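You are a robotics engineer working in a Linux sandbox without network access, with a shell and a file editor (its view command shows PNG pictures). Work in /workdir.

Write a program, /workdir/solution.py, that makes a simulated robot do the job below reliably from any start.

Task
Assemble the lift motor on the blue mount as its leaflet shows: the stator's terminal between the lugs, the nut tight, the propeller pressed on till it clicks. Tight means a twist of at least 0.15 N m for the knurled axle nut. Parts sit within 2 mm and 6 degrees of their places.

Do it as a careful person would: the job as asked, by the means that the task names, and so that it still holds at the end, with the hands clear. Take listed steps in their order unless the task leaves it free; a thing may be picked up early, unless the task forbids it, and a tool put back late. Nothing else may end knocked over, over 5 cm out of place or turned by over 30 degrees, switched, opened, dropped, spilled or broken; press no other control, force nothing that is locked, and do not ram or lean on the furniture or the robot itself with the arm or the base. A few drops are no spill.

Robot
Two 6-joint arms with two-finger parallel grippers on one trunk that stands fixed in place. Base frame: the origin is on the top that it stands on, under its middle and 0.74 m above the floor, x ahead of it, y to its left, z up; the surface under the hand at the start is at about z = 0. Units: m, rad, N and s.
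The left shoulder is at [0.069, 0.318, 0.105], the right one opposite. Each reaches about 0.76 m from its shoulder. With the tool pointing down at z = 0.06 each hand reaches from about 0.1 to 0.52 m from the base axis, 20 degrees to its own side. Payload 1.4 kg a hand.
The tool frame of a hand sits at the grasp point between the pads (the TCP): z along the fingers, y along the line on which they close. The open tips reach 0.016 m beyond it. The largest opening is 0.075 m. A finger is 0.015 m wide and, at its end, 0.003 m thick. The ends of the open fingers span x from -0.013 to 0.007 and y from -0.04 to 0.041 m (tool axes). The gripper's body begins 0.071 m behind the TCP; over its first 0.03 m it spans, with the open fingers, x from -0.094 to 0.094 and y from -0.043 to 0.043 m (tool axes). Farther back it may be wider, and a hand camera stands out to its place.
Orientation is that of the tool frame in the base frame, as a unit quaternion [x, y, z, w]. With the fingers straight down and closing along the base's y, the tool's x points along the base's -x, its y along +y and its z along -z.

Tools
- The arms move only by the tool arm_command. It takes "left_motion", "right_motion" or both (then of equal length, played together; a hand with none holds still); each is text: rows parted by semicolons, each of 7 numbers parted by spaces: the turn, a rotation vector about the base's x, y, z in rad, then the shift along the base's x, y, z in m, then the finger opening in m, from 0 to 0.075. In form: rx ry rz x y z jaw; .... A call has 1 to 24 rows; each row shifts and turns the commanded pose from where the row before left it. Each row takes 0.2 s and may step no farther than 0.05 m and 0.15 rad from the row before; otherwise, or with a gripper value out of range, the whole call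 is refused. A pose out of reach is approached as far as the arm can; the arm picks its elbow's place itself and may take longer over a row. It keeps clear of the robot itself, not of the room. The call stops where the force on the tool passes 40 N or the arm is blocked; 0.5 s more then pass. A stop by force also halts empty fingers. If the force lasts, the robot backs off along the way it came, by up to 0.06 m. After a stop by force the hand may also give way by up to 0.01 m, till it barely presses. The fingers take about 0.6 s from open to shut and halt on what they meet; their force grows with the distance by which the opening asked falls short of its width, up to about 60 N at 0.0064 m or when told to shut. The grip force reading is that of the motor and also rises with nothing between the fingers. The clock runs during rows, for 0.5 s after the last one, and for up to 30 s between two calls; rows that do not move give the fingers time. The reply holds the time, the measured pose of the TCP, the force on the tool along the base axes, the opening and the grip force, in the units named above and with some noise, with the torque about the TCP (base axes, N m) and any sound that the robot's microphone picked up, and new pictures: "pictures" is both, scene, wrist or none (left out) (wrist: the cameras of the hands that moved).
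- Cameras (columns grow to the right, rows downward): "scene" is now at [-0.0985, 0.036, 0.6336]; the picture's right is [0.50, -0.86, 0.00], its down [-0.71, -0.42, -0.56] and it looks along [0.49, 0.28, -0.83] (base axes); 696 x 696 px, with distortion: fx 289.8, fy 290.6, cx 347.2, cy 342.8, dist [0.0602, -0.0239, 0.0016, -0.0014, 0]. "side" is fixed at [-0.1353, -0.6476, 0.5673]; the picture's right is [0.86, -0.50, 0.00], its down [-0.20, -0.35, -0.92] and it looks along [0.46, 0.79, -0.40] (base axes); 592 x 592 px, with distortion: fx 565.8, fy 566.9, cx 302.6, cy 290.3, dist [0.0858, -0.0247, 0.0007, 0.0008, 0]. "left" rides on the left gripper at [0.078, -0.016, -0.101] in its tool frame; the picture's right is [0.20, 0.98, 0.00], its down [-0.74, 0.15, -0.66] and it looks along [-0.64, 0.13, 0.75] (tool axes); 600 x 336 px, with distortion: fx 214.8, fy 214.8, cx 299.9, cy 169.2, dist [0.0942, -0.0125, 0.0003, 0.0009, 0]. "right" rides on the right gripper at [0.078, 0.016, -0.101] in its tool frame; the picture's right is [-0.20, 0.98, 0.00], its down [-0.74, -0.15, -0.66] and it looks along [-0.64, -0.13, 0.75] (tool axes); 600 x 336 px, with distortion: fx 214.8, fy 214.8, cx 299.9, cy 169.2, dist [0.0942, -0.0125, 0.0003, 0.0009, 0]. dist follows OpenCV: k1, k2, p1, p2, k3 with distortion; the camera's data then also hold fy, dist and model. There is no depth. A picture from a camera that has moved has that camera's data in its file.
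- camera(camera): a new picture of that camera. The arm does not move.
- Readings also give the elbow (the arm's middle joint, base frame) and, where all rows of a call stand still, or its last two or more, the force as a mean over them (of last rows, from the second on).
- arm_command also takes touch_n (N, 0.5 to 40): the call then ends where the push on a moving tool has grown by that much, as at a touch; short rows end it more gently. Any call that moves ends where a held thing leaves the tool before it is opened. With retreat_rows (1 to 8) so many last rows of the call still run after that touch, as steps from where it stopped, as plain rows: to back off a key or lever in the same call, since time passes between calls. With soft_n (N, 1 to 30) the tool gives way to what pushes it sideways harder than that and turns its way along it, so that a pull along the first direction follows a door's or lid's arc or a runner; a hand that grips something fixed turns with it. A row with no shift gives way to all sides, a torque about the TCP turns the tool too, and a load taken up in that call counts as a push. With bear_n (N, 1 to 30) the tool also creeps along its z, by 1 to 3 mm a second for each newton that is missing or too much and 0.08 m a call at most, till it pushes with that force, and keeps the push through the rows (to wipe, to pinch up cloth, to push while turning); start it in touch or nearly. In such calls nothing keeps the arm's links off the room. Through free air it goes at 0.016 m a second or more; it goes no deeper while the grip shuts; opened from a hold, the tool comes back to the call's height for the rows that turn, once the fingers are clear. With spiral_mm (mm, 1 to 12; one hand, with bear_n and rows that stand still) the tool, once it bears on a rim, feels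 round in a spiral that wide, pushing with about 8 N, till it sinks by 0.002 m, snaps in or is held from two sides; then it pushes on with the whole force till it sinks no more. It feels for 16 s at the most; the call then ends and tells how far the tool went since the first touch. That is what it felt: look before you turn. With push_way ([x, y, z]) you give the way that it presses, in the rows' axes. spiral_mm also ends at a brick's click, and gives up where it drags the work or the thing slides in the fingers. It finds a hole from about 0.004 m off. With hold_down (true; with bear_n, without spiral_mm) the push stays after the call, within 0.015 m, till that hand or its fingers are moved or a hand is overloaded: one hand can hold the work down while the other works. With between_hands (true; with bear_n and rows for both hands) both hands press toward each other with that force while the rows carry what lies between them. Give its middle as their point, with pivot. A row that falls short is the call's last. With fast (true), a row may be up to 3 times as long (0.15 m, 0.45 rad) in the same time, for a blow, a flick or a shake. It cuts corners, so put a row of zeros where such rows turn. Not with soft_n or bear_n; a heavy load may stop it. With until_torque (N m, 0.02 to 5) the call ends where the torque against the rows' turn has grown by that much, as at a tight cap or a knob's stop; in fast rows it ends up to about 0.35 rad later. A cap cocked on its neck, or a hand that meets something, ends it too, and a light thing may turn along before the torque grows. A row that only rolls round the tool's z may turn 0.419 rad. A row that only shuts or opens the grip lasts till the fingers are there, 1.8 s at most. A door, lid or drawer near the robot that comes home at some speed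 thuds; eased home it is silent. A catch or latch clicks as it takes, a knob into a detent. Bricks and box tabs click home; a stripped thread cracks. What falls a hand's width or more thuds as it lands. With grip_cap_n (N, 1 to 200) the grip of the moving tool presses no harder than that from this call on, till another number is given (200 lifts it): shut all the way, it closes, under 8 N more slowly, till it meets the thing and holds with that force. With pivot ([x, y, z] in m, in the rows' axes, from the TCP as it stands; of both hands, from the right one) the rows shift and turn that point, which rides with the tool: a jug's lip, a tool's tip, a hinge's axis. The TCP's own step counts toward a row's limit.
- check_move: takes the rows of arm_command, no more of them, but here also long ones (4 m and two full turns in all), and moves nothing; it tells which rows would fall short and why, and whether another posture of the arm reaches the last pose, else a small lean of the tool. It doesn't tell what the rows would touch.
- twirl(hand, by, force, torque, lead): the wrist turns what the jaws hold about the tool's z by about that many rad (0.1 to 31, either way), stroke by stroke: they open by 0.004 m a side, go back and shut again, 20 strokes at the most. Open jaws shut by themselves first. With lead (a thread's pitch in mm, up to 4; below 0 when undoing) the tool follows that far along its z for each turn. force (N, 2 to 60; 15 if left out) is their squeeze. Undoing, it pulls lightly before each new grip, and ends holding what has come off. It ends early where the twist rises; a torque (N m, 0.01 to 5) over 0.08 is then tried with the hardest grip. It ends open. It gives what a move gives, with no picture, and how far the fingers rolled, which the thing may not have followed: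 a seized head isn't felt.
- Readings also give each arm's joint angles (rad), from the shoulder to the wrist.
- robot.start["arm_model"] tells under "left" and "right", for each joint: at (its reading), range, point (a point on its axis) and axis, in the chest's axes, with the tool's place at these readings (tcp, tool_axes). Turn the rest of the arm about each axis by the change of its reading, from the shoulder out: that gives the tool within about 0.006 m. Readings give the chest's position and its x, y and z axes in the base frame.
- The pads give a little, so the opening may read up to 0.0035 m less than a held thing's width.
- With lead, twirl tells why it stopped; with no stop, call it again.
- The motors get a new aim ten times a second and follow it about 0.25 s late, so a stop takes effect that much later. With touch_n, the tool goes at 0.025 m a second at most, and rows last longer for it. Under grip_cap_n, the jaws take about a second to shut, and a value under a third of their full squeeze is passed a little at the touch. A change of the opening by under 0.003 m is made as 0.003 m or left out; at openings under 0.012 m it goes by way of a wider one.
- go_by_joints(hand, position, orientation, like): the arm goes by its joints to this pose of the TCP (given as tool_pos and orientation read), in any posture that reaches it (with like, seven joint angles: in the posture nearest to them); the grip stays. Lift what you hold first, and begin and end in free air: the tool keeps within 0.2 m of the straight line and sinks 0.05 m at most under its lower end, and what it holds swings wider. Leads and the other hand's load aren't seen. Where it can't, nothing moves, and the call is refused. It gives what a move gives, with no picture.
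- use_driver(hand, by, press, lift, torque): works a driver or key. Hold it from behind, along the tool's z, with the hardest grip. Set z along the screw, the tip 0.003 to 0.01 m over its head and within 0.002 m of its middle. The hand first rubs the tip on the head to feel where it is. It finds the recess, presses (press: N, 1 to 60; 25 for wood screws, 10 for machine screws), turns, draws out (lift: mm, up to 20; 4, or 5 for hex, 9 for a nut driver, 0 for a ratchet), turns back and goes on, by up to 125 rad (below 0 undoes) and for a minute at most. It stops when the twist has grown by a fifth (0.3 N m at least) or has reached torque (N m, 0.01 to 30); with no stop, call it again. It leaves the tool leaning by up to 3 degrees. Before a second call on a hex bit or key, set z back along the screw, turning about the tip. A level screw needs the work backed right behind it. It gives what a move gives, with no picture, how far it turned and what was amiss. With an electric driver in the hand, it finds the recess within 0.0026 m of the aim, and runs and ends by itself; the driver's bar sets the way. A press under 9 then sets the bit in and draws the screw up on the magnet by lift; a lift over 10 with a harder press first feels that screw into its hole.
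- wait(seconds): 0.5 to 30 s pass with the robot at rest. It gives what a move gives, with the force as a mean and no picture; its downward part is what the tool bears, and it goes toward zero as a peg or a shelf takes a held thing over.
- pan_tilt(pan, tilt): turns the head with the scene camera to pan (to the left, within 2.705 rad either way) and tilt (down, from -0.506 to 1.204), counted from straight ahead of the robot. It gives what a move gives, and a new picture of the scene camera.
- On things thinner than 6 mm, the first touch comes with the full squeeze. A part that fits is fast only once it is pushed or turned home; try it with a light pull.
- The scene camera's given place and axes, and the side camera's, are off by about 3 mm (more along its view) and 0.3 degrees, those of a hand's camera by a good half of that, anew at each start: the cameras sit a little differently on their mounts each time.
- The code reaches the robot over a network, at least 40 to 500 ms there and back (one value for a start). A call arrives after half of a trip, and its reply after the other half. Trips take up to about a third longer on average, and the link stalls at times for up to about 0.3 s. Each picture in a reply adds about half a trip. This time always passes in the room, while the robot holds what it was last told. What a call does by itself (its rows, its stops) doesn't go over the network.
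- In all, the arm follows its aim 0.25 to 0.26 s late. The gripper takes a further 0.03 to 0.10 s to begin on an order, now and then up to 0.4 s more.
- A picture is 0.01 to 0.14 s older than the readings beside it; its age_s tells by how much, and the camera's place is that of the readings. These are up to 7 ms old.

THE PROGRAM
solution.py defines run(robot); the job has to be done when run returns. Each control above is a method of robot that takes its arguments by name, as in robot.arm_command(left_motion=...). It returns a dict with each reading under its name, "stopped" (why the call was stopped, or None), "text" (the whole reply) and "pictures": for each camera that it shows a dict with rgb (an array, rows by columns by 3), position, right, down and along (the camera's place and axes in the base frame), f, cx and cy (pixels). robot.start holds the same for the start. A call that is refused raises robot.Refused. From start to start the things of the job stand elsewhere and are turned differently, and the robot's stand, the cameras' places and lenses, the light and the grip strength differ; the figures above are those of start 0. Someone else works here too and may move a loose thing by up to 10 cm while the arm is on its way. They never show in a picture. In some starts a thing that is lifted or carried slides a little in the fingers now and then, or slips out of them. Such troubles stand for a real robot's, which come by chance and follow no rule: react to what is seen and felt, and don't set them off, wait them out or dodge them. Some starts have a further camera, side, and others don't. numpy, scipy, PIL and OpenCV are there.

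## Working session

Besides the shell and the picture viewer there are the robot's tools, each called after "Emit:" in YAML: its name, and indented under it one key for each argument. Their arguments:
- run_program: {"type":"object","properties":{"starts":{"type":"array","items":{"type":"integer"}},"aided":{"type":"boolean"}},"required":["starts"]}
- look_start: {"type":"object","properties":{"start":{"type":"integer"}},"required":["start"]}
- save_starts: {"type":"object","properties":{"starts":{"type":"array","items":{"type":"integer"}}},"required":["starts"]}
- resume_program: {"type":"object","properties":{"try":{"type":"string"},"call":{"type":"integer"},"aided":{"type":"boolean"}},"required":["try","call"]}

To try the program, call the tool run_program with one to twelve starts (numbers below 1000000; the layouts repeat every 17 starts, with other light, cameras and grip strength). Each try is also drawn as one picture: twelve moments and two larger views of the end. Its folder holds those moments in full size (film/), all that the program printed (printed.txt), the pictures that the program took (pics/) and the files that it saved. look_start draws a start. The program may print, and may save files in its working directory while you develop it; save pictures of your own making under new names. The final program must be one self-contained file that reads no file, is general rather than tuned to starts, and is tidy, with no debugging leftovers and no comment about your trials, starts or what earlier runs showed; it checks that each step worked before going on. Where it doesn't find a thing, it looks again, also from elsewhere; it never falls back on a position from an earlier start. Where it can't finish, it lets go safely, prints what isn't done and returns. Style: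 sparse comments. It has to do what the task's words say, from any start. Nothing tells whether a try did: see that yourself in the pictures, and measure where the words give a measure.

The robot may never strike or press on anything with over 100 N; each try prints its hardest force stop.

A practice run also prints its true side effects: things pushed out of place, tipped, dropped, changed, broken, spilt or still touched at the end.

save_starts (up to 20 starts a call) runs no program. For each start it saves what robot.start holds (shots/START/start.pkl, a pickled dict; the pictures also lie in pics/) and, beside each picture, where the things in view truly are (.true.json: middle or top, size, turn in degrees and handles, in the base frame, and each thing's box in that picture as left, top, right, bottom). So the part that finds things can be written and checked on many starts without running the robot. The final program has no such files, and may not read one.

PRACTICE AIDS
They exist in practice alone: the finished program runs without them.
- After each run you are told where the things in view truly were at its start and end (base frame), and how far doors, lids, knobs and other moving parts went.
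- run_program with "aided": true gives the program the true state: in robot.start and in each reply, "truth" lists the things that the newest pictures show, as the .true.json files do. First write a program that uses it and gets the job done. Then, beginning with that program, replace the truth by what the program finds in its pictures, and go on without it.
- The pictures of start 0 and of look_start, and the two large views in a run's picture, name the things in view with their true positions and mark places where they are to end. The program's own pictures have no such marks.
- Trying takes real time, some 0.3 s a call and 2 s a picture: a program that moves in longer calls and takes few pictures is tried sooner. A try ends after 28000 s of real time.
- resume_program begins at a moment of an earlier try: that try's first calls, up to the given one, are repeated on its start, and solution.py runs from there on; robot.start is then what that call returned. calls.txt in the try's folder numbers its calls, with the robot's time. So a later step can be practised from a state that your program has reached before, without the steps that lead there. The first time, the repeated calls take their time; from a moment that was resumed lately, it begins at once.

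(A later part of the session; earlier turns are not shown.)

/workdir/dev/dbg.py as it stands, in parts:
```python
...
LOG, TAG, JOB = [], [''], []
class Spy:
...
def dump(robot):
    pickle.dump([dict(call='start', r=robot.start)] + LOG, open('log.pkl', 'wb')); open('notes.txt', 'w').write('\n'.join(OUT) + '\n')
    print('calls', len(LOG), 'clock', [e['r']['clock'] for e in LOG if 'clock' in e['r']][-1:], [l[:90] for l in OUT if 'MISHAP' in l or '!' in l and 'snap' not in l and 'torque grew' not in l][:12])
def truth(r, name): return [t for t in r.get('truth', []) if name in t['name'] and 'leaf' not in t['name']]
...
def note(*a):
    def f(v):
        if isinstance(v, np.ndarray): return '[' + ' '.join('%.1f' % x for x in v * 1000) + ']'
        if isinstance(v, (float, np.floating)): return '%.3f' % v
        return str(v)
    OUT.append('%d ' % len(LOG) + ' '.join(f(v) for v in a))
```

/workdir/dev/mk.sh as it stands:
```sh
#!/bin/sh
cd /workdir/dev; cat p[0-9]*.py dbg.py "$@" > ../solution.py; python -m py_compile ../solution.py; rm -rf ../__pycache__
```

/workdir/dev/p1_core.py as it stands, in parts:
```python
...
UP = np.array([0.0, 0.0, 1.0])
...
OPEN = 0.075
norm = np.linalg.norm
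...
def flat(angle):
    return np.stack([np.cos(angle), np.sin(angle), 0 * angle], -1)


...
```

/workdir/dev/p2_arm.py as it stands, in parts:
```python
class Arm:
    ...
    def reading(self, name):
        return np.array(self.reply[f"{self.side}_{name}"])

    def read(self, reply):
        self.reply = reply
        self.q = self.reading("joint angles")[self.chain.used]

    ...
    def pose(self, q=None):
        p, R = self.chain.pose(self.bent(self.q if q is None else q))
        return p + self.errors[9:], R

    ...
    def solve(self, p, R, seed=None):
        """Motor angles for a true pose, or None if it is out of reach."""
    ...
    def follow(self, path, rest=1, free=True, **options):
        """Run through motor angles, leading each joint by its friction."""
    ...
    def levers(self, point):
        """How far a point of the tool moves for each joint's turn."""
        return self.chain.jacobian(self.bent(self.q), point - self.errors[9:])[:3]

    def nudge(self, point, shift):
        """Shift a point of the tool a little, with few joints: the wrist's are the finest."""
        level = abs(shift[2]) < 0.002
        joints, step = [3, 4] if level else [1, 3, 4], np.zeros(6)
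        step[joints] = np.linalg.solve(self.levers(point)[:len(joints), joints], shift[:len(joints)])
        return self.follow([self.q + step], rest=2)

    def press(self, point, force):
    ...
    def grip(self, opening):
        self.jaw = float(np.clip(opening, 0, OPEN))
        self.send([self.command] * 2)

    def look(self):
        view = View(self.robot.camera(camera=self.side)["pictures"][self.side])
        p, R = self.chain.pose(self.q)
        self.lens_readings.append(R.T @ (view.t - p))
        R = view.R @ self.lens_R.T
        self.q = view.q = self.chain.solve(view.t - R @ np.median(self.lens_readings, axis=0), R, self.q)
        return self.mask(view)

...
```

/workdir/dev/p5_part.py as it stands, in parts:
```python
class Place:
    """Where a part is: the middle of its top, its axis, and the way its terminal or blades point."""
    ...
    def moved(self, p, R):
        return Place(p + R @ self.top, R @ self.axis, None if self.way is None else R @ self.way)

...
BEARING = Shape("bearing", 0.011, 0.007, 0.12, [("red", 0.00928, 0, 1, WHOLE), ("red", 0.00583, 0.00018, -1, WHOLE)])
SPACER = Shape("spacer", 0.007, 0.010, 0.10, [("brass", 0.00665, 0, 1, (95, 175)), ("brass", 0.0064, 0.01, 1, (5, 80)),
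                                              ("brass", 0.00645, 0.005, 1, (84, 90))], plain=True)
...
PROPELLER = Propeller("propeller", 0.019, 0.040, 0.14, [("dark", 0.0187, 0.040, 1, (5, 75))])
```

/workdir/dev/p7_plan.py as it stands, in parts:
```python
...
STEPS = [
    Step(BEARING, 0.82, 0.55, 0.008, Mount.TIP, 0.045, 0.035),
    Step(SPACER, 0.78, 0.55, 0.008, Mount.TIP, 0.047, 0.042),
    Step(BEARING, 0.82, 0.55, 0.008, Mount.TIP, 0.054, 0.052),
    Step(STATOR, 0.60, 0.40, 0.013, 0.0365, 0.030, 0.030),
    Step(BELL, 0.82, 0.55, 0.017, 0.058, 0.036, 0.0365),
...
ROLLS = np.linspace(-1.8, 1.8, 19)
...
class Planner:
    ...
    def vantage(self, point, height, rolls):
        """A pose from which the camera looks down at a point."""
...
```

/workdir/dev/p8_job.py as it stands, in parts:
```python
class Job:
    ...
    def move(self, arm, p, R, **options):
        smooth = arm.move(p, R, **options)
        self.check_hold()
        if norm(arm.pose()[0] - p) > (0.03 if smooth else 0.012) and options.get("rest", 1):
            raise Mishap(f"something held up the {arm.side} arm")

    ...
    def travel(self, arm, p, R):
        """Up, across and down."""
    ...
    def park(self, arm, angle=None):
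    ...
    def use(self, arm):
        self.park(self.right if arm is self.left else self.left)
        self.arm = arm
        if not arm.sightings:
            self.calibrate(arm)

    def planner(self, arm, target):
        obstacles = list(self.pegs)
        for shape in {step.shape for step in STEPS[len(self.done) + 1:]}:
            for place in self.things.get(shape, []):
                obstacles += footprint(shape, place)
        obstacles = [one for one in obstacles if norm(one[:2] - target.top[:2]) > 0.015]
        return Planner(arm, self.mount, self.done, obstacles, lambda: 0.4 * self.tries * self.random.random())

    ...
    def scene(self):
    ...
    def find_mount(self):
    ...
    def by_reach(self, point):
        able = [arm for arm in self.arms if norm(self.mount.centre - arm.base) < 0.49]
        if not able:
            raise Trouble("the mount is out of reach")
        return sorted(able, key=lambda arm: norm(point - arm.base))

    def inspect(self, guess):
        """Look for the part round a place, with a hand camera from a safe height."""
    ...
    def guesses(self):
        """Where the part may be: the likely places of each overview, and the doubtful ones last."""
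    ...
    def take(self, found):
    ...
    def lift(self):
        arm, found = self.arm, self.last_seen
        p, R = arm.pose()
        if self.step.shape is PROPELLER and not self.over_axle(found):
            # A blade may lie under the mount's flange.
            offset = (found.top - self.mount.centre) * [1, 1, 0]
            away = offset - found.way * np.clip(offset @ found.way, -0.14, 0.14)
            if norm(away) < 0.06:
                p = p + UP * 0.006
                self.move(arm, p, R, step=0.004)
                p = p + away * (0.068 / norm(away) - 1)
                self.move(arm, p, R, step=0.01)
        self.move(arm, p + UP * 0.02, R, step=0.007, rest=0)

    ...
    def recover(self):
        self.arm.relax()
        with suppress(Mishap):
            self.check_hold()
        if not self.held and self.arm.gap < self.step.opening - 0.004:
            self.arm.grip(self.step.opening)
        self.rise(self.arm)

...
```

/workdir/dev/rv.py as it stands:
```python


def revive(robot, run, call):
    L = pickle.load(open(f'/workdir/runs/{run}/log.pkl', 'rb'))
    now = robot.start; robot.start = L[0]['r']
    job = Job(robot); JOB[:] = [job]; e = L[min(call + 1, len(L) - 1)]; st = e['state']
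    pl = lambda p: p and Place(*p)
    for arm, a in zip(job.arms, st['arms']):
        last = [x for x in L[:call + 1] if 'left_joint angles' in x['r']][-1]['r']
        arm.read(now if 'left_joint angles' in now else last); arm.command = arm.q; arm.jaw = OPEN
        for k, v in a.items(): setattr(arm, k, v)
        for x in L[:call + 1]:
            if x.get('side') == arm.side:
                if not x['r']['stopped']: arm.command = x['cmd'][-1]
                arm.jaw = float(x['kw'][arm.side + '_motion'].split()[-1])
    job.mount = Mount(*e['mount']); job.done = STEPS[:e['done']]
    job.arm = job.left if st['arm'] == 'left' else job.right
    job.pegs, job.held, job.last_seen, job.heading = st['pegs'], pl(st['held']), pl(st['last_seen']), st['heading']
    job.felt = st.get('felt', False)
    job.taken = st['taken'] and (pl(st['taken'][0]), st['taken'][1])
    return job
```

Emit:
resume_program:
  try: "021_start19"
  call: 48
  aided: true

```text
start 19: the program ran to its end; ended at 68 s after 8 calls; force stops 0; side effects: lift spacer is still touched; picture: runs/022_start19/film.png
truly, at the start (base frame, m): ball bearing middle [0.206, 0.204, 0.022], turned 62.0 degrees; ball bearing middle [0.259, 0.176, 0.022], turned 62.0 degrees; brass bearing spacer middle [0.181, 0.156, 0.023], turned 62.0 degrees; copper-wound stator middle [0.248, 0.108, 0.019], turned 60.0 degrees; rotor bell middle [0.113, 0.04, 0.014], turned -107.0 degrees; knurled axle nut middle [0.352, 0.089, 0.018], turned -149.0 degrees; spinner propeller middle [0.318, 0.389, 0.02], turned 54.0 degrees; lift motor leaflet middle [0.579, 0.343, 0.133], turned -88.0 degrees; quadcopter hub plate middle [0.325, -0.42, 0.024], turned -90.0 degrees; white motor arm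 middle [0.38, -0.12, 0.039], turned 90.0 degrees; arm board middle [0.347, -0.12, 0.009], turned -90.0 degrees; top plate middle [0.462, -0.12, 0.023], turned 0.0 degrees; red motor arm middle [0.324, -0.12, 0.039], turned 90.0 degrees; quadcopter leaflet middle [0.596, -0.42, 0.133], turned -90.0 degrees; white motor arm middle [0.268, -0.12, 0.039], turned 90.0 degrees; motor parts board middle [0.265, 0.123, 0.012], turned -118.0 degrees
truly, at the end (base frame, m): ball bearing middle [0.269, 0.212, 0.011], turned -31.0 degrees; ball bearing middle [0.317, 0.3, 0.039], turned 83.0 degrees; brass bearing spacer middle [0.182, 0.154, 0.081], turned 63.0 degrees; copper-wound stator middle [0.251, 0.107, 0.019], turned 60.0 degrees; rotor bell middle [0.113, 0.04, 0.014], turned -107.0 degrees; knurled axle nut middle [0.352, 0.089, 0.018], turned -148.0 degrees; spinner propeller middle [0.318, 0.389, 0.02], turned 54.0 degrees; motor parts board middle [0.265, 0.122, 0.012], turned -118.0 degrees; quadcopter hub plate middle [0.325, -0.42, 0.024], turned -90.0 degrees; red motor arm middle [0.212, -0.12, 0.039], turned 90.0 degrees; white motor arm middle [0.268, -0.12, 0.039], turned 90.0 degrees; quadcopter leaflet middle [0.596, -0.42, 0.133], turned -90.0 degrees; arm board middle [0.347, -0.12, 0.009], turned -90.0 degrees; red motor arm middle [0.324, -0.12, 0.039], turned 90.0 degrees; white motor arm middle [0.38, -0.12, 0.039], turned 90.0 degrees; flight controller middle [0.412, -0.665, 0.016], turned -90.0 degrees
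[0.1838 0.1565 0.05  ] [('brass', [0.182, 0.155, 0.041], 1, [0.036, 0.046]), ('motor', [0.266, 0.122, 0.021], 4, [0.0, 0.042])]
[0.1839 0.1562 0.0636] [('ball ', [0.269, 0.212, 0.011], 90, [-0.004, 0.026]), ('brass', [0.182, 0.155, 0.055], 1, [0.05, 0.06]), ('motor', [0.265, 0.122, 0.012], 0, [0.0, 0.024])]
[0.1849 0.1559 0.0771] [('ball ', [0.269, 0.212, 0.011], 90, [-0.004, 0.026]), ('brass', [0.182, 0.154, 0.068], 1, [0.063, 0.073]), ('motor', [0.265, 0.122, 0.012], 0, [0.0, 0.024])]
[0.1847 0.1555 0.0905] [('ball ', [0.269, 0.212, 0.011], 90, [-0.004, 0.026]), ('brass', [0.182, 0.154, 0.081], 1, [0.076, 0.086]), ('motor', [0.265, 0.122, 0.012], 0, [0.0, 0.024])]
```

```bash
cd /workdir/dev && python - <<'E'
def sub(f,a,b,n=1):
    s=open(f).read(); assert s.count(a)==n,(f,a,s.count(a)); open(f,'w').write(s.replace(a,b))
sub('p2_arm.py','''    def nudge(self, point, shift):
        """Shift a point of the tool a little, with few joints: the wrist's are the finest."""
        level = abs(shift[2]) < 0.002
        joints, step = [3, 4] if level else [1, 3, 4], np.zeros(6)
        step[joints] = np.linalg.solve(self.levers(point)[:len(joints), joints], shift[:len(joints)])
        return self.follow([self.q + step], rest=2)
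''','''    def shifted(self, point, shift, joints):
        q = self.q.copy()
        q[joints] += np.linalg.solve(self.levers(point)[:len(joints), joints], shift[:len(joints)])
        return q

    def nudge(self, point, shift):
        """Shift a point of the tool a little, with few joints: the wrist's are the finest."""
        return self.follow([self.shifted(point, shift, [3, 4] if abs(shift[2]) < 0.002 else [1, 3, 4])], rest=2)

    def wiggle(self, rise):
        """Rise in small circles, so that what the hand holds comes loose from what it sits on."""
        turns, point = np.arange(1, 23) / 6, self.pose()[0]
        helix = flat(2 * np.pi * turns) * 0.002 + np.outer(turns / turns[-1], UP * rise)
        return self.follow([self.shifted(point, shift, [1, 3, 4]) for shift in helix], free=False)
''')
E
cat > e12.py <<'E'
def run(robot):
    robot = Spy(robot); job = revive(robot, '021_start19', 48); arm = job.left
    def see():
        arm.look(); print(arm.reading('tool_pos'), [(t['name'][:5], t['centre'], t['tilt'], t['foot_top_z']) for t in LOG[-1]['r']['truth'] if 'spacer' in t['name'] or 'parts board' in t['name'] or 'ball' in t['name'] and t['centre'][2] < 0.035])
    turns, point = np.arange(1, 25) / 6, arm.pose()[0]
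    helix = flat(2 * np.pi * turns) * 0.002 + np.outer(turns / turns[-1], UP * 0.012)
    path = [arm.shifted(point, shift, [1, 3, 4]) for shift in helix]
    for k in range(0, 24, 3): arm.follow(path[k:k + 3], rest=0, free=False); see()
    job.lift(); see()
E
./mk.sh rv.py e12.py
```

```text
(no output)
```

Emit:
resume_program:
  try: "021_start19"
  call: 48
  aided: true

```text
start 19: the program ran to its end; ended at 76 s after 18 calls; force stops 0; side effects: lift spacer is still touched; picture: runs/023_start19/film.png
truly, at the start (base frame, m): ball bearing middle [0.206, 0.204, 0.022], turned 62.0 degrees; ball bearing middle [0.259, 0.176, 0.022], turned 62.0 degrees; brass bearing spacer middle [0.181, 0.156, 0.023], turned 62.0 degrees; copper-wound stator middle [0.248, 0.108, 0.019], turned 60.0 degrees; rotor bell middle [0.113, 0.04, 0.014], turned -107.0 degrees; knurled axle nut middle [0.352, 0.089, 0.018], turned -149.0 degrees; spinner propeller middle [0.318, 0.389, 0.02], turned 54.0 degrees; lift motor leaflet middle [0.579, 0.343, 0.133], turned -88.0 degrees; quadcopter hub plate middle [0.325, -0.42, 0.024], turned -90.0 degrees; white motor arm middle [0.38, -0.12, 0.039], turned 90.0 degrees; arm board middle [0.347, -0.12, 0.009], turned -90.0 degrees; top plate middle [0.462, -0.12, 0.023], turned 0.0 degrees; red motor arm middle [0.324, -0.12, 0.039], turned 90.0 degrees; quadcopter leaflet middle [0.596, -0.42, 0.133], turned -90.0 degrees; white motor arm middle [0.268, -0.12, 0.039], turned 90.0 degrees; motor parts board middle [0.265, 0.123, 0.012], turned -118.0 degrees
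truly, at the end (base frame, m): ball bearing middle [0.206, 0.205, 0.022], turned 62.0 degrees; ball bearing middle [0.317, 0.3, 0.039], turned 83.0 degrees; brass bearing spacer middle [0.182, 0.157, 0.055], turned 63.0 degrees; copper-wound stator middle [0.248, 0.109, 0.019], turned 60.0 degrees; rotor bell middle [0.113, 0.04, 0.014], turned -107.0 degrees; knurled axle nut middle [0.352, 0.089, 0.018], turned -149.0 degrees; spinner propeller middle [0.318, 0.389, 0.02], turned 54.0 degrees; motor parts board middle [0.265, 0.123, 0.012], turned -118.0 degrees; quadcopter hub plate middle [0.325, -0.42, 0.024], turned -90.0 degrees; red motor arm middle [0.212, -0.12, 0.039], turned 90.0 degrees; white motor arm middle [0.268, -0.12, 0.039], turned 90.0 degrees; quadcopter leaflet middle [0.596, -0.42, 0.133], turned -90.0 degrees; arm board middle [0.347, -0.12, 0.009], turned -90.0 degrees; red motor arm middle [0.324, -0.12, 0.039], turned 90.0 degrees; white motor arm middle [0.38, -0.12, 0.039], turned 90.0 degrees; flight controller middle [0.412, -0.665, 0.016], turned -90.0 degrees
[0.182  0.1576 0.0323] [('ball ', [0.206, 0.205, 0.022], 0, [0.018, 0.025]), ('brass', [0.181, 0.156, 0.023], 1, [0.018, 0.028]), ('motor', [0.265, 0.123, 0.012], 0, [0.0, 0.024])]
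[0.1829 0.1582 0.0349] [('ball ', [0.207, 0.205, 0.022], 0, [0.019, 0.026]), ('brass', [0.181, 0.156, 0.026], 1, [0.021, 0.031]), ('motor', [0.265, 0.123, 0.012], 0, [0.0, 0.025])]
[0.1813 0.1579 0.0367] [('ball ', [0.206, 0.205, 0.022], 0, [0.018, 0.025]), ('brass', [0.18, 0.157, 0.028], 1, [0.023, 0.033]), ('motor', [0.265, 0.123, 0.012], 0, [0.0, 0.024])]
[0.1829 0.1577 0.04  ] [('ball ', [0.206, 0.205, 0.022], 0, [0.018, 0.025]), ('brass', [0.182, 0.157, 0.031], 2, [0.026, 0.036]), ('motor', [0.265, 0.123, 0.012], 0, [0.0, 0.024])]
[0.1811 0.1585 0.0403] [('ball ', [0.206, 0.205, 0.022], 0, [0.018, 0.025]), ('brass', [0.179, 0.157, 0.031], 1, [0.026, 0.036]), ('motor', [0.265, 0.123, 0.012], 0, [0.0, 0.024])]
[0.1821 0.1584 0.0403] [('ball ', [0.206, 0.205, 0.022], 0, [0.018, 0.025]), ('brass', [0.181, 0.158, 0.031], 2, [0.026, 0.036]), ('motor', [0.265, 0.123, 0.012], 0, [0.0, 0.024])]
[0.1816 0.158  0.0426] [('ball ', [0.206, 0.205, 0.022], 0, [0.018, 0.025]), ('brass', [0.18, 0.157, 0.034], 2, [0.028, 0.039]), ('motor', [0.265, 0.123, 0.012], 0, [0.0, 0.024])]
[0.1836 0.1579 0.0441] [('ball ', [0.206, 0.205, 0.022], 0, [0.018, 0.025]), ('brass', [0.182, 0.157, 0.035], 3, [0.03, 0.041]), ('motor', [0.265, 0.123, 0.012], 0, [0.0, 0.024])]
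[0.1851 0.1564 0.0638] [('ball ', [0.206, 0.205, 0.022], 0, [0.018, 0.025]), ('brass', [0.182, 0.156, 0.055], 3, [0.05, 0.061]), ('motor', [0.265, 0.123, 0.012], 0, [0.0, 0.024])]
```

```bash
cd /workdir/dev && python - <<'E'
def sub(f,a,b,n=1):
    s=open(f).read(); assert s.count(a)==n,(f,a,s.count(a)); open(f,'w').write(s.replace(a,b))
sub('p8_job.py','''        arm, found = self.arm, self.last_seen
        p, R = arm.pose()
        if self.step.shape is PROPELLER and''','''        arm, found = self.arm, self.last_seen
        if self.step.shape in (BEARING, SPACER):
            # Pulled straight off its peg, it can take the light board along.
            arm.wiggle(0.012)
        p, R = arm.pose()
        if self.step.shape is PROPELLER and''')
E
cat > e13.py <<'E'
def run(robot):
    robot = Spy(robot); job = Job(robot); JOB[:] = [job]; rnd = np.random.default_rng(int(robot.start['left_tool_pos'][0] * 1e5)); res = []
    try:
        job.find_mount()
        for arm in job.by_reach(job.mount.centre): job.use(arm)
        for k, step in enumerate(STEPS):
            job.done = STEPS[:k]; job.last_seen = None; name = {'bearing': 'ball', 'bell': 'rotor bell', 'spacer': 'brass', 'nut': 'axle nut', 'propeller': 'spinner'}.get(step.shape.name, step.shape.name)
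            for attempt in range(3 if k in (3, 4, 6) else 2):
                note('==', step.shape.name, attempt)
                try:
                    found = None
                    if job.last_seen: found = job.inspect(job.last_seen)
                    else:
                        for n, guess in enumerate(job.guesses()):
                            found = job.inspect(guess)
                            if found or n > 1: break
                    if not found: break
                    job.take(found); job.lift(); arm = job.arm; p, R = arm.pose()
                    job.move(arm, np.r_[p[:2], rnd.uniform(0.07, 0.115)], R, step=0.015)
                    job.last_seen, job.held = job.held.moved(*arm.pose()), None
                    arm.grip(arm.gap + 0.005)
                except Mishap as m:
                    note('MISHAP', m); job.held = None; job.recover()
                    if 'slipped' not in str(m): break
                arm = job.arm; arm.jaw = OPEN
                job.park(arm); job.scene()
                T = truth(LOG[-1]['r'], name)
                if not T: res.append((step.shape.name[:4], 'lost')); break
                t = min(T, key=lambda t: norm((np.array(t['centre']) - job.last_seen.top)[:2])); c = np.array(t['centre'])
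                res.append((step.shape.name[:4], int(t['tilt']), int(1000 * norm((c - job.last_seen.top)[:2]))))
                note('DROP', len(LOG), step.shape.name, t['tilt'], c, job.last_seen.top)
                job.last_seen = Place(c + np.r_[rnd.normal(0, 0.005, 2), 0.005])
                if t['tilt'] > 20 and not (k < 3 and t['tilt'] > 160):
                    arm = job.by_reach(c)[0]; pose = job.planner(arm, job.last_seen).vantage(job.last_seen.top, 0.10, ROLLS[::2])
                    if pose is None: break
                    def fallen_views():
                        job.use(arm); job.travel(arm, *pose); view = arm.look()
                        for roll in (0.8, -0.8):
                            q = np.r_[view.q[:5], np.clip(view.q[5] + roll, -1.9, 1.9)]
                            arm.follow(np.linspace(arm.q, q, 13)[1:], rest=2); arm.look()
                    with suppress(Mishap): fallen_views()
                    break
    finally:
        dump(robot); print(res)
E
./mk.sh e13.py
```

```text
(no output)
```

Emit:
run_program:
  starts: [34,35,36,37,39,43,47,50]
  aided: true

```text
start 34: the program ran to its end; ended at 327 s after 242 calls; force stops 0; side effects: none; picture: runs/024_start34/film.png
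truly, at the start (base frame, m): ball bearing middle [0.211, 0.18, 0.022], turned 98.0 degrees; ball bearing middle [0.27, 0.188, 0.022], turned 98.0 degrees; brass bearing spacer middle [0.218, 0.126, 0.023], turned 98.0 degrees; copper-wound stator middle [0.3, 0.125, 0.019], turned 79.0 degrees; rotor bell middle [0.188, 0.401, 0.014], turned 139.0 degrees; knurled axle nut middle [0.396, 0.115, 0.018], turned 98.0 degrees; spinner propeller middle [0.303, 0.545, 0.02], turned -76.0 degrees; quadcopter hub plate middle [0.325, -0.37, 0.024], turned -90.0 degrees; quadcopter leaflet middle [0.596, -0.37, 0.133], turned -90.0 degrees; white motor arm middle [0.38, -0.07, 0.039], turned 90.0 degrees; arm board middle [0.347, -0.07, 0.009], turned -90.0 degrees; top plate middle [0.462, -0.07, 0.023], turned 0.0 degrees; red motor arm middle [0.324, -0.07, 0.039], turned 90.0 degrees; white motor arm middle [0.268, -0.07, 0.039], turned 90.0 degrees; red motor arm middle [0.212, -0.07, 0.039], turned 90.0 degrees; flight controller middle [0.412, -0.615, 0.016], turned -90.0 degrees
truly, at the end (base frame, m): ball bearing middle [0.247, 0.16, 0.012], turned -6.0 degrees; ball bearing middle [0.254, 0.142, 0.019], turned -21.0 degrees; brass bearing spacer middle [0.219, 0.127, 0.023], turned 98.0 degrees; copper-wound stator middle [0.301, 0.126, 0.019], turned 78.0 degrees; rotor bell middle [0.193, 0.469, 0.014], turned -150.0 degrees; knurled axle nut middle [0.398, 0.113, 0.018], turned 100.0 degrees; spinner propeller middle [0.313, 0.563, 0.02], turned -66.0 degrees; quadcopter hub plate middle [0.325, -0.37, 0.024], turned -90.0 degrees; quadcopter leaflet middle [0.596, -0.37, 0.133], turned -90.0 degrees; clip-in battery middle [0.472, -0.612, 0.021],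 turned -90.0 degrees; green push-on propeller middle [0.307, -0.675, 0.022], turned 0.0 degrees; orange push-on propeller middle [0.357, -0.675, 0.022], turned 0.0 degrees; green push-on propeller middle [0.257, -0.675, 0.022], turned 0.0 degrees; propeller board middle [0.347, -0.675, 0.014], turned -90.0 degrees; orange push-on propeller middle [0.207, -0.675, 0.022], turned 0.0 degrees; arm board middle [0.347, -0.07, 0.009], turned -90.0 degrees
calls 242 clock [326.4] ["54 MISHAP the fingers don't get round it", "93 MISHAP the fingers don't get round it", "118 MISHAP the fingers don't get round it"]
[('bear', 90, 58), ('bear', 180, 37), ('bell', 180, 61), ('nut', 0, 2), ('nut', 0, 3), ('prop', 0, 7), ('prop', 0, 16), ('prop', 0, 7)]

start 35: the program ran to its end; ended at 513 s after 296 calls; force stops 0; side effects: none; picture: runs/024_start35/film.png
truly, at the start (base frame, m): ball bearing middle [0.235, -0.082, 0.022], turned 69.0 degrees; ball bearing middle [0.292, -0.103, 0.022], turned 69.0 degrees; brass bearing spacer middle [0.216, -0.134, 0.023], turned 69.0 degrees; copper-wound stator middle [0.28, -0.181, 0.019], turned -111.0 degrees; rotor bell middle [0.434, -0.067, 0.014], turned -126.0 degrees; knurled axle nut middle [0.363, -0.202, 0.018], turned -50.0 degrees; spinner propeller middle [0.348, 0.217, 0.02], turned 49.0 degrees; red motor arm middle [0.374, -0.37, 0.039], turned 90.0 degrees; white motor arm middle [0.43, -0.37, 0.039], turned 90.0 degrees; white motor arm middle [0.318, -0.37, 0.039], turned 90.0 degrees; arm board middle [0.397, -0.37, 0.009], turned -90.0 degrees; top plate middle [0.512, -0.37, 0.023], turned 0.0 degrees; red motor arm middle [0.262, -0.37, 0.039], turned 90.0 degrees; motor parts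 board middle [0.304, -0.156, 0.012], turned -111.0 degrees; lift motor leaflet middle [0.612, 0.005, 0.133], turned -92.0 degrees; quadcopter hub plate middle [0.375, -0.67, 0.024], turned -90.0 degrees
truly, at the end (base frame, m): ball bearing middle [0.194, -0.114, 0.012], turned 144.0 degrees; ball bearing middle [0.29, -0.144, 0.012], turned -75.0 degrees; brass bearing spacer middle [0.188, -0.172, 0.013], turned 64.0 degrees; copper-wound stator middle [0.278, -0.188, 0.019], turned -112.0 degrees; rotor bell middle [0.402, -0.101, 0.02], turned -125.0 degrees; knurled axle nut middle [0.378, -0.194, 0.02], turned -61.0 degrees; spinner propeller middle [0.263, 0.199, 0.019], turned -112.0 degrees; white motor arm middle [0.318, -0.37, 0.039], turned 90.0 degrees; red motor arm middle [0.262, -0.37, 0.039], turned 90.0 degrees; red motor arm middle [0.374, -0.37, 0.039], turned 90.0 degrees; arm board middle [0.397, -0.37, 0.009], turned -90.0 degrees; white motor arm middle [0.43, -0.37, 0.039], turned 90.0 degrees; top plate middle [0.512, -0.37, 0.023], turned 0.0 degrees; motor parts board middle [0.305, -0.155, 0.012], turned -111.0 degrees; quadcopter hub plate middle [0.375, -0.67, 0.024], turned -90.0 degrees; red signal plug middle [-0.088, 0.311, 0.007], turned 0.0 degrees
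calls 296 clock [512.5] ["89 MISHAP the fingers don't get round it", "111 MISHAP the fingers don't get round it"]
[('bear', 180, 34), ('bear', 0, 45), ('spac', 0, 38), ('stat', 0, 7), ('stat', 0, 6), ('stat', 0, 7), ('bell', 11, 38), ('bell', 13, 1), ('bell', 13, 2), ('nut', 90, 22), ('prop', 0, 30), ('prop', 0, 26), ('prop', 107, 97)]

start 36: the program ran to its end; ended at 465 s after 301 calls; force stops 0; side effects: none; picture: runs/024_start36/film.png
truly, at the start (base frame, m): ball bearing middle [0.206, 0.204, 0.022], turned 62.0 degrees; ball bearing middle [0.259, 0.176, 0.022], turned 62.0 degrees; brass bearing spacer middle [0.181, 0.156, 0.023], turned 62.0 degrees; copper-wound stator middle [0.248, 0.108, 0.019], turned 60.0 degrees; rotor bell middle [0.113, 0.04, 0.014], turned -107.0 degrees; knurled axle nut middle [0.352, 0.089, 0.018], turned -149.0 degrees; spinner propeller middle [0.318, 0.389, 0.02], turned 54.0 degrees; lift motor leaflet middle [0.579, 0.343, 0.133], turned -88.0 degrees; quadcopter hub plate middle [0.325, -0.42, 0.024], turned -90.0 degrees; white motor arm middle [0.38, -0.12, 0.039], turned 90.0 degrees; arm board middle [0.347, -0.12, 0.009], turned -90.0 degrees; top plate middle [0.462, -0.12, 0.023], turned 0.0 degrees; red motor arm middle [0.324, -0.12, 0.039], turned 90.0 degrees; quadcopter leaflet middle [0.596, -0.42, 0.133], turned -90.0 degrees; white motor arm middle [0.268, -0.12, 0.039], turned 90.0 degrees; motor parts board middle [0.265, 0.123, 0.012], turned -118.0 degrees
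truly, at the end (base frame, m): ball bearing middle [0.29, 0.224, 0.011], turned -103.0 degrees; ball bearing middle [0.326, 0.114, 0.012], turned -136.0 degrees; brass bearing spacer middle [0.211, 0.118, 0.013], turned 60.0 degrees; copper-wound stator middle [0.257, 0.105, 0.019], turned 58.0 degrees; rotor bell middle [0.126, 0.057, 0.014], turned -104.0 degrees; knurled axle nut middle [0.353, 0.087, 0.018], turned -149.0 degrees; spinner propeller middle [0.368, 0.461, 0.019], turned -152.0 degrees; quadcopter hub plate middle [0.325, -0.42, 0.024], turned -90.0 degrees; lift motor leaflet middle [0.579, 0.343, 0.133], turned -88.0 degrees; quadcopter leaflet middle [0.596, -0.42, 0.133], turned -90.0 degrees; arm board middle [0.347, -0.12, 0.009], turned -90.0 degrees; red motor arm middle [0.324, -0.12, 0.039], turned 90.0 degrees; white motor arm middle [0.268, -0.12, 0.039], turned 90.0 degrees; white motor arm middle [0.38, -0.12, 0.039], turned 90.0 degrees; flight controller middle [0.412, -0.665, 0.016], turned -90.0 degrees; red motor arm middle [0.212, -0.12, 0.039], turned 90.0 degrees
calls 301 clock [464.3] []
[('bear', 0, 9), ('bear', 0, 63), ('spac', 0, 50), ('bear', 90, 78), ('stat', 0, 14), ('stat', 0, 13), ('stat', 0, 14), ('bell', 0, 10), ('bell', 0, 9), ('bell', 0, 13), ('nut', 0, 9), ('nut', 0, 8), ('prop', 0, 9), ('prop', 0, 9), ('prop', 107, 76)]

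start 37: the program ran to its end; ended at 483 s after 332 calls; force stops 0; side effects: none; picture: runs/024_start37/film.png
truly, at the start (base frame, m): ball bearing middle [0.307, -0.085, 0.022], turned 93.0 degrees; ball bearing middle [0.367, -0.083, 0.022], turned 93.0 degrees; brass bearing spacer middle [0.31, -0.14, 0.023], turned 93.0 degrees; copper-wound stator middle [0.388, -0.159, 0.019], turned -87.0 degrees; rotor bell middle [0.194, -0.111, 0.014], turned -178.0 degrees; knurled axle nut middle [0.486, -0.167, 0.018], turned 93.0 degrees; spinner propeller middle [0.241, 0.139, 0.02], turned -66.0 degrees; red motor arm middle [0.374, -0.37, 0.039], turned 90.0 degrees; white motor arm middle [0.43, -0.37, 0.039], turned 90.0 degrees; white motor arm middle [0.318, -0.37, 0.039], turned 90.0 degrees; arm board middle [0.397, -0.37, 0.009], turned -90.0 degrees; top plate middle [0.512, -0.37, 0.023], turned 0.0 degrees; red motor arm middle [0.262, -0.37, 0.039], turned 90.0 degrees; motor parts board middle [0.399, -0.126, 0.012], turned -87.0 degrees; lift motor leaflet middle [0.64, 0.013, 0.133], turned -91.0 degrees; quadcopter hub plate middle [0.375, -0.67, 0.024], turned -90.0 degrees
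truly, at the end (base frame, m): ball bearing middle [0.307, -0.086, 0.022], turned 92.0 degrees; ball bearing middle [0.414, -0.064, 0.012], turned 109.0 degrees; brass bearing spacer middle [0.306, -0.124, 0.014], turned 99.0 degrees; copper-wound stator middle [0.385, -0.163, 0.019], turned -89.0 degrees; rotor bell middle [0.194, -0.117, 0.014], turned -178.0 degrees; knurled axle nut middle [0.481, -0.17, 0.018], turned 90.0 degrees; spinner propeller middle [0.238, 0.149, 0.02], turned -62.0 degrees; white motor arm middle [0.318, -0.37, 0.039], turned 90.0 degrees; red motor arm middle [0.262, -0.37, 0.039], turned 90.0 degrees; red motor arm middle [0.374, -0.37, 0.039], turned 90.0 degrees; arm board middle [0.397, -0.37, 0.009], turned -90.0 degrees; white motor arm middle [0.43, -0.37, 0.039], turned 90.0 degrees; top plate middle [0.512, -0.37, 0.023], turned 0.0 degrees; motor parts board middle [0.4, -0.126, 0.012], turned -87.0 degrees; quadcopter hub plate middle [0.375, -0.67, 0.024], turned -90.0 degrees; red signal plug middle [-0.088, 0.311, 0.007], turned 0.0 degrees
calls 332 clock [482.2] ["   ! 223 arm_command ['heard: thud']"]
[('bear', 180, 35), ('bear', 180, 4), ('spac', 90, 16), ('bear', 0, 4), ('bear', 180, 4), ('stat', 0, 9), ('stat', 0, 10), ('stat', 0, 9), ('bell', 0, 4), ('bell', 0, 4), ('bell', 0, 4), ('nut', 0, 7), ('nut', 0, 5), ('prop', 0, 6), ('prop', 0, 1), ('prop', 0, 1)]

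start 39: the program ran to its end; ended at 500 s after 289 calls; force stops 0; side effects: none; picture: runs/024_start39/film.png
truly, at the start (base frame, m): ball bearing middle [0.13, 0.178, 0.022], turned 75.0 degrees; ball bearing middle [0.188, 0.163, 0.022], turned 75.0 degrees; brass bearing spacer middle [0.116, 0.125, 0.023], turned 75.0 degrees; copper-wound stator middle [0.174, 0.083, 0.019], turned 160.0 degrees; rotor bell middle [0.322, 0.175, 0.019], turned 40.0 degrees; knurled axle nut middle [0.301, 0.056, 0.018], turned -24.0 degrees; spinner propeller middle [0.269, 0.403, 0.02], turned -119.0 degrees; lift motor leaflet middle [0.527, 0.217, 0.133], turned -91.0 degrees; quadcopter leaflet middle [0.546, -0.42, 0.133], turned -90.0 degrees; top plate middle [0.412, -0.12, 0.023], turned 0.0 degrees; quadcopter hub plate middle [0.275, -0.42, 0.024], turned -90.0 degrees; white motor arm middle [0.33, -0.12, 0.039], turned 90.0 degrees; arm board middle [0.297, -0.12, 0.009], turned -90.0 degrees; red motor arm middle [0.274, -0.12, 0.039], turned 90.0 degrees; white motor arm middle [0.218, -0.12, 0.039], turned 90.0 degrees; motor parts board middle [0.205, 0.111, 0.012], turned -105.0 degrees
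truly, at the end (base frame, m): ball bearing middle [0.137, 0.144, 0.012], turned -44.0 degrees; ball bearing middle [0.2, 0.137, 0.012], turned -26.0 degrees; brass bearing spacer middle [0.123, 0.092, 0.014], turned 19.0 degrees; copper-wound stator middle [0.178, 0.075, 0.019], turned 158.0 degrees; rotor bell middle [0.327, 0.171, 0.02], turned 40.0 degrees; knurled axle nut middle [0.305, 0.053, 0.018], turned -34.0 degrees; spinner propeller middle [0.294, 0.433, 0.019], turned -24.0 degrees; quadcopter hub plate middle [0.275, -0.42, 0.024], turned -90.0 degrees; quadcopter leaflet middle [0.546, -0.42, 0.133], turned -90.0 degrees; arm board middle [0.297, -0.12, 0.009], turned -90.0 degrees; white motor arm middle [0.33, -0.12, 0.039], turned 90.0 degrees; flight controller middle [0.362, -0.665, 0.016], turned -90.0 degrees; red motor arm middle [0.274, -0.12, 0.039], turned 90.0 degrees; clip-in battery middle [0.422, -0.662, 0.021], turned -90.0 degrees; white motor arm middle [0.218, -0.12, 0.039], turned 90.0 degrees; top plate middle [0.412, -0.12, 0.023], turned 0.0 degrees
calls 289 clock [499.8] ["47 MISHAP the fingers don't get round it", "   ! 148 arm_command ['stopped in row 1 (left hand): the held thing left the tool; the com", '148 MISHAP it slipped out of the fingers']
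[('bear', 180, 28), ('spac', 90, 31), ('bear', 180, 29), ('bear', 180, 5), ('stat', 0, 6), ('stat', 0, 8), ('stat', 0, 5), ('bell', 11, 4), ('bell', 12, 4), ('bell', 12, 4), ('nut', 0, 3), ('nut', 0, 4), ('prop', 90, 38)]

start 43: the program ran to its end; ended at 411 s after 297 calls; force stops 0; side effects: none; picture: runs/024_start43/film.png
truly, at the start (base frame, m): ball bearing middle [0.123, 0.118, 0.022], turned 98.0 degrees; ball bearing middle [0.183, 0.126, 0.022], turned 98.0 degrees; brass bearing spacer middle [0.13, 0.064, 0.023], turned 98.0 degrees; copper-wound stator middle [0.21, 0.052, 0.019], turned -82.0 degrees; rotor bell middle [0.14, -0.012, 0.02], turned -81.0 degrees; knurled axle nut middle [0.308, 0.052, 0.018], turned 98.0 degrees; spinner propeller middle [0.282, 0.323, 0.021], turned -74.0 degrees; lift motor leaflet middle [0.544, 0.234, 0.133], turned -90.0 degrees; top plate middle [0.412, -0.17, 0.023], turned 0.0 degrees; white motor arm middle [0.33, -0.17, 0.039], turned 90.0 degrees; arm board middle [0.297, -0.17, 0.009], turned -90.0 degrees; red motor arm middle [0.274, -0.17, 0.039], turned 90.0 degrees; quadcopter leaflet middle [0.546, -0.47, 0.133], turned -90.0 degrees; white motor arm middle [0.218, -0.17, 0.039], turned 90.0 degrees; quadcopter hub plate middle [0.275, -0.47, 0.024], turned -90.0 degrees; red motor arm middle [0.162, -0.17, 0.039], turned 90.0 degrees
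truly, at the end (base frame, m): ball bearing middle [0.119, 0.083, 0.012], turned -124.0 degrees; ball bearing middle [0.168, 0.1, 0.012], turned 149.0 degrees; brass bearing spacer middle [0.133, 0.033, 0.013], turned -77.0 degrees; copper-wound stator middle [0.256, 0.083, 0.019], turned -77.0 degrees; rotor bell middle [0.146, -0.016, 0.019], turned -85.0 degrees; knurled axle nut middle [0.311, 0.051, 0.018], turned 91.0 degrees; spinner propeller middle [0.279, 0.344, 0.019], turned -178.0 degrees; quadcopter hub plate middle [0.275, -0.47, 0.024], turned -90.0 degrees; quadcopter leaflet middle [0.546, -0.47, 0.133], turned -90.0 degrees; white motor arm middle [0.33, -0.17, 0.039], turned 90.0 degrees; arm board middle [0.297, -0.17, 0.009], turned -90.0 degrees; red motor arm middle [0.274, -0.17, 0.039], turned 90.0 degrees; white motor arm middle [0.218, -0.17, 0.039], turned 90.0 degrees; top plate middle [0.412, -0.17, 0.023], turned 0.0 degrees; red motor arm middle [0.162, -0.17, 0.039], turned 90.0 degrees; motor parts board middle [0.219, 0.085, 0.012], turned -82.0 degrees
calls 297 clock [411.0] ["129 MISHAP it isn't where it was", "   ! 189 arm_command ['stopped in row 1 (left hand): the held thing left the tool; the com", '189 MISHAP it slipped out of the fingers']
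[('bear', 180, 26), ('bear', 180, 30), ('spac', 180, 24), ('spac', 180, 3), ('bear', 180, 3), ('bear', 180, 3), ('bell', 10, 0), ('bell', 12, 3), ('bell', 11, 5), ('nut', 0, 1), ('nut', 0, 1), ('prop', 0, 12), ('prop', 0, 14), ('prop', 90, 12)]

start 47: the program ran to its end; ended at 405 s after 249 calls; force stops 0; side effects: none; picture: runs/024_start47/film.png
truly, at the start (base frame, m): ball bearing middle [0.273, -0.097, 0.022], turned 72.0 degrees; ball bearing middle [0.33, -0.115, 0.022], turned 72.0 degrees; brass bearing spacer middle [0.256, -0.15, 0.023], turned 72.0 degrees; copper-wound stator middle [0.354, -0.213, 0.019], turned 151.0 degrees; rotor bell middle [0.101, -0.148, 0.014], turned 122.0 degrees; knurled axle nut middle [0.412, -0.236, 0.018], turned 72.0 degrees; spinner propeller middle [0.263, 0.176, 0.02], turned 82.0 degrees; white motor arm middle [0.38, -0.42, 0.039], turned 90.0 degrees; red motor arm middle [0.324, -0.42, 0.039], turned 90.0 degrees; top plate middle [0.462, -0.42, 0.023], turned 0.0 degrees; motor parts board middle [0.345, -0.167, 0.012], turned -108.0 degrees; arm board middle [0.347, -0.42, 0.009], turned -90.0 degrees; white motor arm middle [0.268, -0.42, 0.039], turned 90.0 degrees; red motor arm middle [0.212, -0.42, 0.039], turned 90.0 degrees; lift motor leaflet middle [0.596, 0.0, 0.133], turned -90.0 degrees; quadcopter hub plate middle [0.325, -0.72, 0.024], turned -90.0 degrees
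truly, at the end (base frame, m): ball bearing middle [0.236, -0.142, 0.012], turned 14.0 degrees; ball bearing middle [0.21, -0.322, 0.011], turned -104.0 degrees; brass bearing spacer middle [0.257, -0.15, 0.023], turned 61.0 degrees; copper-wound stator middle [0.322, -0.154, 0.019], turned 157.0 degrees; rotor bell middle [0.102, -0.143, 0.014], turned 122.0 degrees; knurled axle nut middle [0.417, -0.236, 0.018], turned 67.0 degrees; spinner propeller middle [0.282, 0.117, 0.017], turned -36.0 degrees; red motor arm middle [0.324, -0.42, 0.039], turned 90.0 degrees; white motor arm middle [0.268, -0.42, 0.039], turned 90.0 degrees; white motor arm middle [0.38, -0.42, 0.039], turned 90.0 degrees; arm board middle [0.347, -0.42, 0.009], turned -90.0 degrees; red motor arm middle [0.212, -0.42, 0.039], turned 90.0 degrees; top plate middle [0.462, -0.42, 0.023], turned 0.0 degrees; motor parts board middle [0.345, -0.167, 0.012], turned -108.0 degrees; lift motor leaflet middle [0.596, 0.0, 0.133], turned -90.0 degrees; quadcopter hub plate middle [0.325, -0.72, 0.024], turned -90.0 degrees
calls 249 clock [404.9] ["59 MISHAP it isn't where it was", "82 MISHAP the fingers don't get round it", "   ! 239 arm_command ['heard: thud']"]
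[('bear', 0, 57), ('bear', 180, 52), ('stat', 0, 9), ('stat', 0, 8), ('stat', 0, 9), ('bell', 0, 1), ('bell', 0, 1), ('bell', 0, 1), ('nut', 0, 4), ('nut', 0, 2), ('prop', 180, 60)]

start 50: the program ran to its end; ended at 353 s after 233 calls; force stops 0; side effects: none; picture: runs/024_start50/film.png
truly, at the start (base frame, m): ball bearing middle [0.165, 0.244, 0.022], turned 85.0 degrees; ball bearing middle [0.225, 0.239, 0.022], turned 85.0 degrees; brass bearing spacer middle [0.161, 0.189, 0.023], turned 85.0 degrees; copper-wound stator middle [0.236, 0.161, 0.019], turned -95.0 degrees; rotor bell middle [0.338, 0.398, 0.018], turned -59.0 degrees; knurled axle nut middle [0.332, 0.14, 0.018], turned 85.0 degrees; spinner propeller middle [0.22, 0.511, 0.02], turned -98.0 degrees; quadcopter leaflet middle [0.546, -0.32, 0.133], turned -90.0 degrees; lift motor leaflet middle [0.539, 0.375, 0.133], turned -90.0 degrees; quadcopter hub plate middle [0.275, -0.32, 0.024], turned -90.0 degrees; motor parts board middle [0.251, 0.192, 0.012], turned -95.0 degrees; clip-in battery middle [0.422, -0.562, 0.021], turned -90.0 degrees; flight controller middle [0.362, -0.565, 0.016], turned -90.0 degrees; top plate middle [0.412, -0.02, 0.023], turned 0.0 degrees; white motor arm middle [0.33, -0.02, 0.039], turned 90.0 degrees; arm board middle [0.297, -0.02, 0.009], turned -90.0 degrees
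truly, at the end (base frame, m): ball bearing middle [0.111, 0.266, 0.004], turned 45.0 degrees; ball bearing middle [0.175, 0.204, 0.012], turned 110.0 degrees; brass bearing spacer middle [0.161, 0.19, 0.023], turned 79.0 degrees; copper-wound stator middle [0.274, 0.205, 0.019], turned -80.0 degrees; rotor bell middle [0.347, 0.309, 0.014], turned 86.0 degrees; knurled axle nut middle [0.332, 0.142, 0.018], turned 84.0 degrees; spinner propeller middle [0.245, 0.608, 0.019], turned 167.0 degrees; quadcopter hub plate middle [0.275, -0.32, 0.024], turned -90.0 degrees; flight controller middle [0.362, -0.565, 0.016], turned -90.0 degrees; clip-in battery middle [0.422, -0.562, 0.021], turned -90.0 degrees; quadcopter leaflet middle [0.546, -0.32, 0.133], turned -90.0 degrees; orange push-on propeller middle [0.307, -0.625, 0.022], turned 0.0 degrees; gold thumb nut middle [0.362, -0.627, 0.019], turned 90.0 degrees; green push-on propeller middle [0.257, -0.625, 0.022], turned 0.0 degrees; propeller board middle [0.297, -0.625, 0.014], turned -90.0 degrees; green push-on propeller middle [0.207, -0.625, 0.022], turned 0.0 degrees
calls 233 clock [352.6] ['   ! 81 arm_command ["left hand out of reach, approached as far as the arm can: row 20 (ro', "97 MISHAP it isn't where it was"]
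[('bear', 0, 58), ('bear', 0, 2), ('bear', 0, 47), ('bell', 180, 92), ('nut', 0, 2), ('nut', 0, 3), ('prop', 0, 4), ('prop', 0, 9), ('prop', 90, 87)]
```

```bash
cd /workdir; cat > /tmp/mh.py <<'E'
import sys,glob,re
pat,key=sys.argv[1:3]
for d in sorted(glob.glob(f'/workdir/runs/{pat}*')):
    L=open(d+'/notes.txt').read().split('\n')
    for i,l in enumerate(L):
        if 'MISHAP' in l and key in l:
            j=max(k for k in range(i) if ' == ' in L[k]); seg=L[j:i]
            ms=[x for x in seg if ' measure ' in x]
            print(d.split('/')[-1],L[j],'|',[x.split(' ',2)[2] for x in seg if ' plan ' in x][-1:],'|',ms[-1].split(' ',2)[2] if ms else '')
            print('    ',' '.join(x.split('miss ')[1] for x in seg if ' miss ' in x))
E
python /tmp/mh.py 024 "get round"; python /tmp/mh.py 021 "get round"; python /tmp/mh.py 024 "where it was";  python /tmp/mh.py 021 "where it was"; grep -h "out of reach" runs/024_start50/notes.txt | cut -c1-300
```

```text
024_start34 34 == spacer 0 | ['left 0.120 0.030 0.000 0.000'] | 0.846 [221.9 129.8 26.9] [0.6 0.0] None T(218 126 z18-28 t0 y98.0)
     [2.6 0.3 1.3] [8.7 2.8 -3.7] [8.0 2.8 -0.5] [6.4 1.4 -1.8] [5.6 1.3 -1.8] [5.4 1.3 -1.7] [4.8 1.1 -1.4]
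024_start34 75 == bearing 1 | ['left 0.821 0.030 0.600 0.000'] | 0.981 [248.6 163.4 14.2] [0.8 0.5] None T(247 159 z8-15 t180 y-6.0)
     [2.2 -0.4 -5.1] [0.8 3.8 -2.5] [1.3 3.8 -2.2] [1.5 3.7 -2.1] [1.6 3.6 -2.1] [1.7 3.5 -1.9] [1.8 3.4 -2.1]
024_start34 95 == stator 0 | ['left 1.082 0.030 -1.154 1.373'] | 0.925 [295.4 130.6 30.5] [2.4 9.1] [978.9 -204.4 -0.5] T(301 125 z8-30 t0 y78.0)
     [1.0 -1.0 3.1] [2.0 -2.3 -12.1] [2.0 -2.4 -12.2] [2.0 -2.3 -12.0] [2.0 -2.3 -12.0] [2.0 -2.5 -12.0] [2.1 -2.7 -12.2]
024_start35 70 == spacer 1 | ['right 1.196 0.250 0.800 0.000'] | 1.000 [182.1 -177.9 10.2] [-0.2 0.4] None T(188 -172 z8-18 t0 y64.0)
     [7.1 -4.7 -12.6] [-0.5 2.0 -1.4] [1.2 3.4 -1.1] [1.2 3.5 -1.3] [1.2 3.3 -1.1] [1.2 3.4 -1.2] [1.3 3.4 -1.2] [1.2 3.2 -1.0]
024_start35 91 == bearing 0 | ['right 1.309 0.250 -1.000 0.000'] | 1.000 [190.3 -122.6 7.3] [-0.4 5.0] None T(194 -114 z8-15 t0 y144.0)
     [3.2 0.1 -8.3] [1.7 -1.9 0.4] [4.1 0.4 -2.9] [3.6 0.4 -2.4] [3.9 0.3 -2.6] [4.1 0.1 -2.7] [3.8 0.1 -2.4] [4.0 0.1 -2.4]
024_start39 29 == bearing 1 | ['left 0.159 0.030 0.200 0.000'] | 1.000 [196.6 139.3 16.5] [2.5 2.9] None T(200 136 z8-15 t180 y-26.0)
     [1.8 -1.6 -1.3] [2.8 -3.1 -2.2] [2.9 -3.3 -2.4] [2.5 -3.1 -1.7] [2.6 -3.2 -1.8] [2.6 -3.2 -1.9] [2.4 -3.1 -1.6]
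024_start47 61 == bearing 0 | ['right 0.120 0.030 0.000 0.000'] | 1.000 [233.5 -142.6 10.4] [1.7 1.6] None T(236 -142 z8-15 t180 y14.0)
     [2.8 5.1 -4.8] [-0.1 1.9 -1.9] [-1.7 1.4 -19.9] [-1.8 1.3 -19.7] [-1.9 1.4 -19.6] [-1.9 1.4 -19.6] [-1.9 1.5 -19.6] [-1.8 1.5 -19.7]
021_start28 143 == bell 0 | ['left 0.120 0.030 0.000 0.000'] | 0.938 [192.6 93.2 34.6] [-118.3 -189.7] None T(185 87 z-3-44 t14 y-152.0)
     [-0.6 3.2 6.4] [-0.7 1.7 0.3] [1.2 -3.1 -4.5] [1.0 -2.8 -4.4] [1.1 -2.6 -4.3] [1.2 -2.4 -4.1] [1.3 -2.2 -4.2] [1.2 -2.0 -4.2]
021_start28 164 == bell 1 | ['left 0.348 0.030 0.000 0.600'] | 0.865 [192.7 94.4 34.4] [-117.1 -190.0] None T(185 87 z-3-44 t14 y-152.0)
     [-0.5 0.5 5.4] [1.1 2.3 -4.2] [1.1 2.4 -4.4] [0.9 2.5 -4.2] [1.0 2.4 -4.6] [0.9 2.4 -4.8] [1.0 2.3 -5.5]
024_start43 123 == stator 0 | ['left 0.260 0.030 0.614 -0.303'] | 0.038 [222.7 56.0 36.5] [-0.4 2.1] [-999.9 -10.4 -0.4] T(256 83 z8-30 t0 y-77.0)
     
024_start47 53 == spacer 0 | ['right 2.115 0.030 1.200 0.000'] | 0.269 [347.4 -200.8 19.9] [0.1 0.1] None T(256 -150 z18-28 t0 y60.0)
     
024_start50 88 == stator 0 | ['left 0.281 0.030 0.573 -0.460'] | 0.066 [247.6 168.7 34.6] [0.2 1.7] [-75.0 997.2 -1.7] T(274 205 z8-30 t0 y-80.0)
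     
021_start28 104 == stator 0 | ['left 0.270 0.030 0.662 -0.256'] | 0.066 [303.5 147.8 36.9] [-0.3 1.2] [27.9 999.6 -1.2] T(323 175 z8-30 t0 y-86.0)
     
   ! 81 arm_command ["left hand out of reach, approached as far as the arm can: row 20 (row 20: the arm would meet the robot's body; short by 0.003 m and 0.017 rad)"]
```

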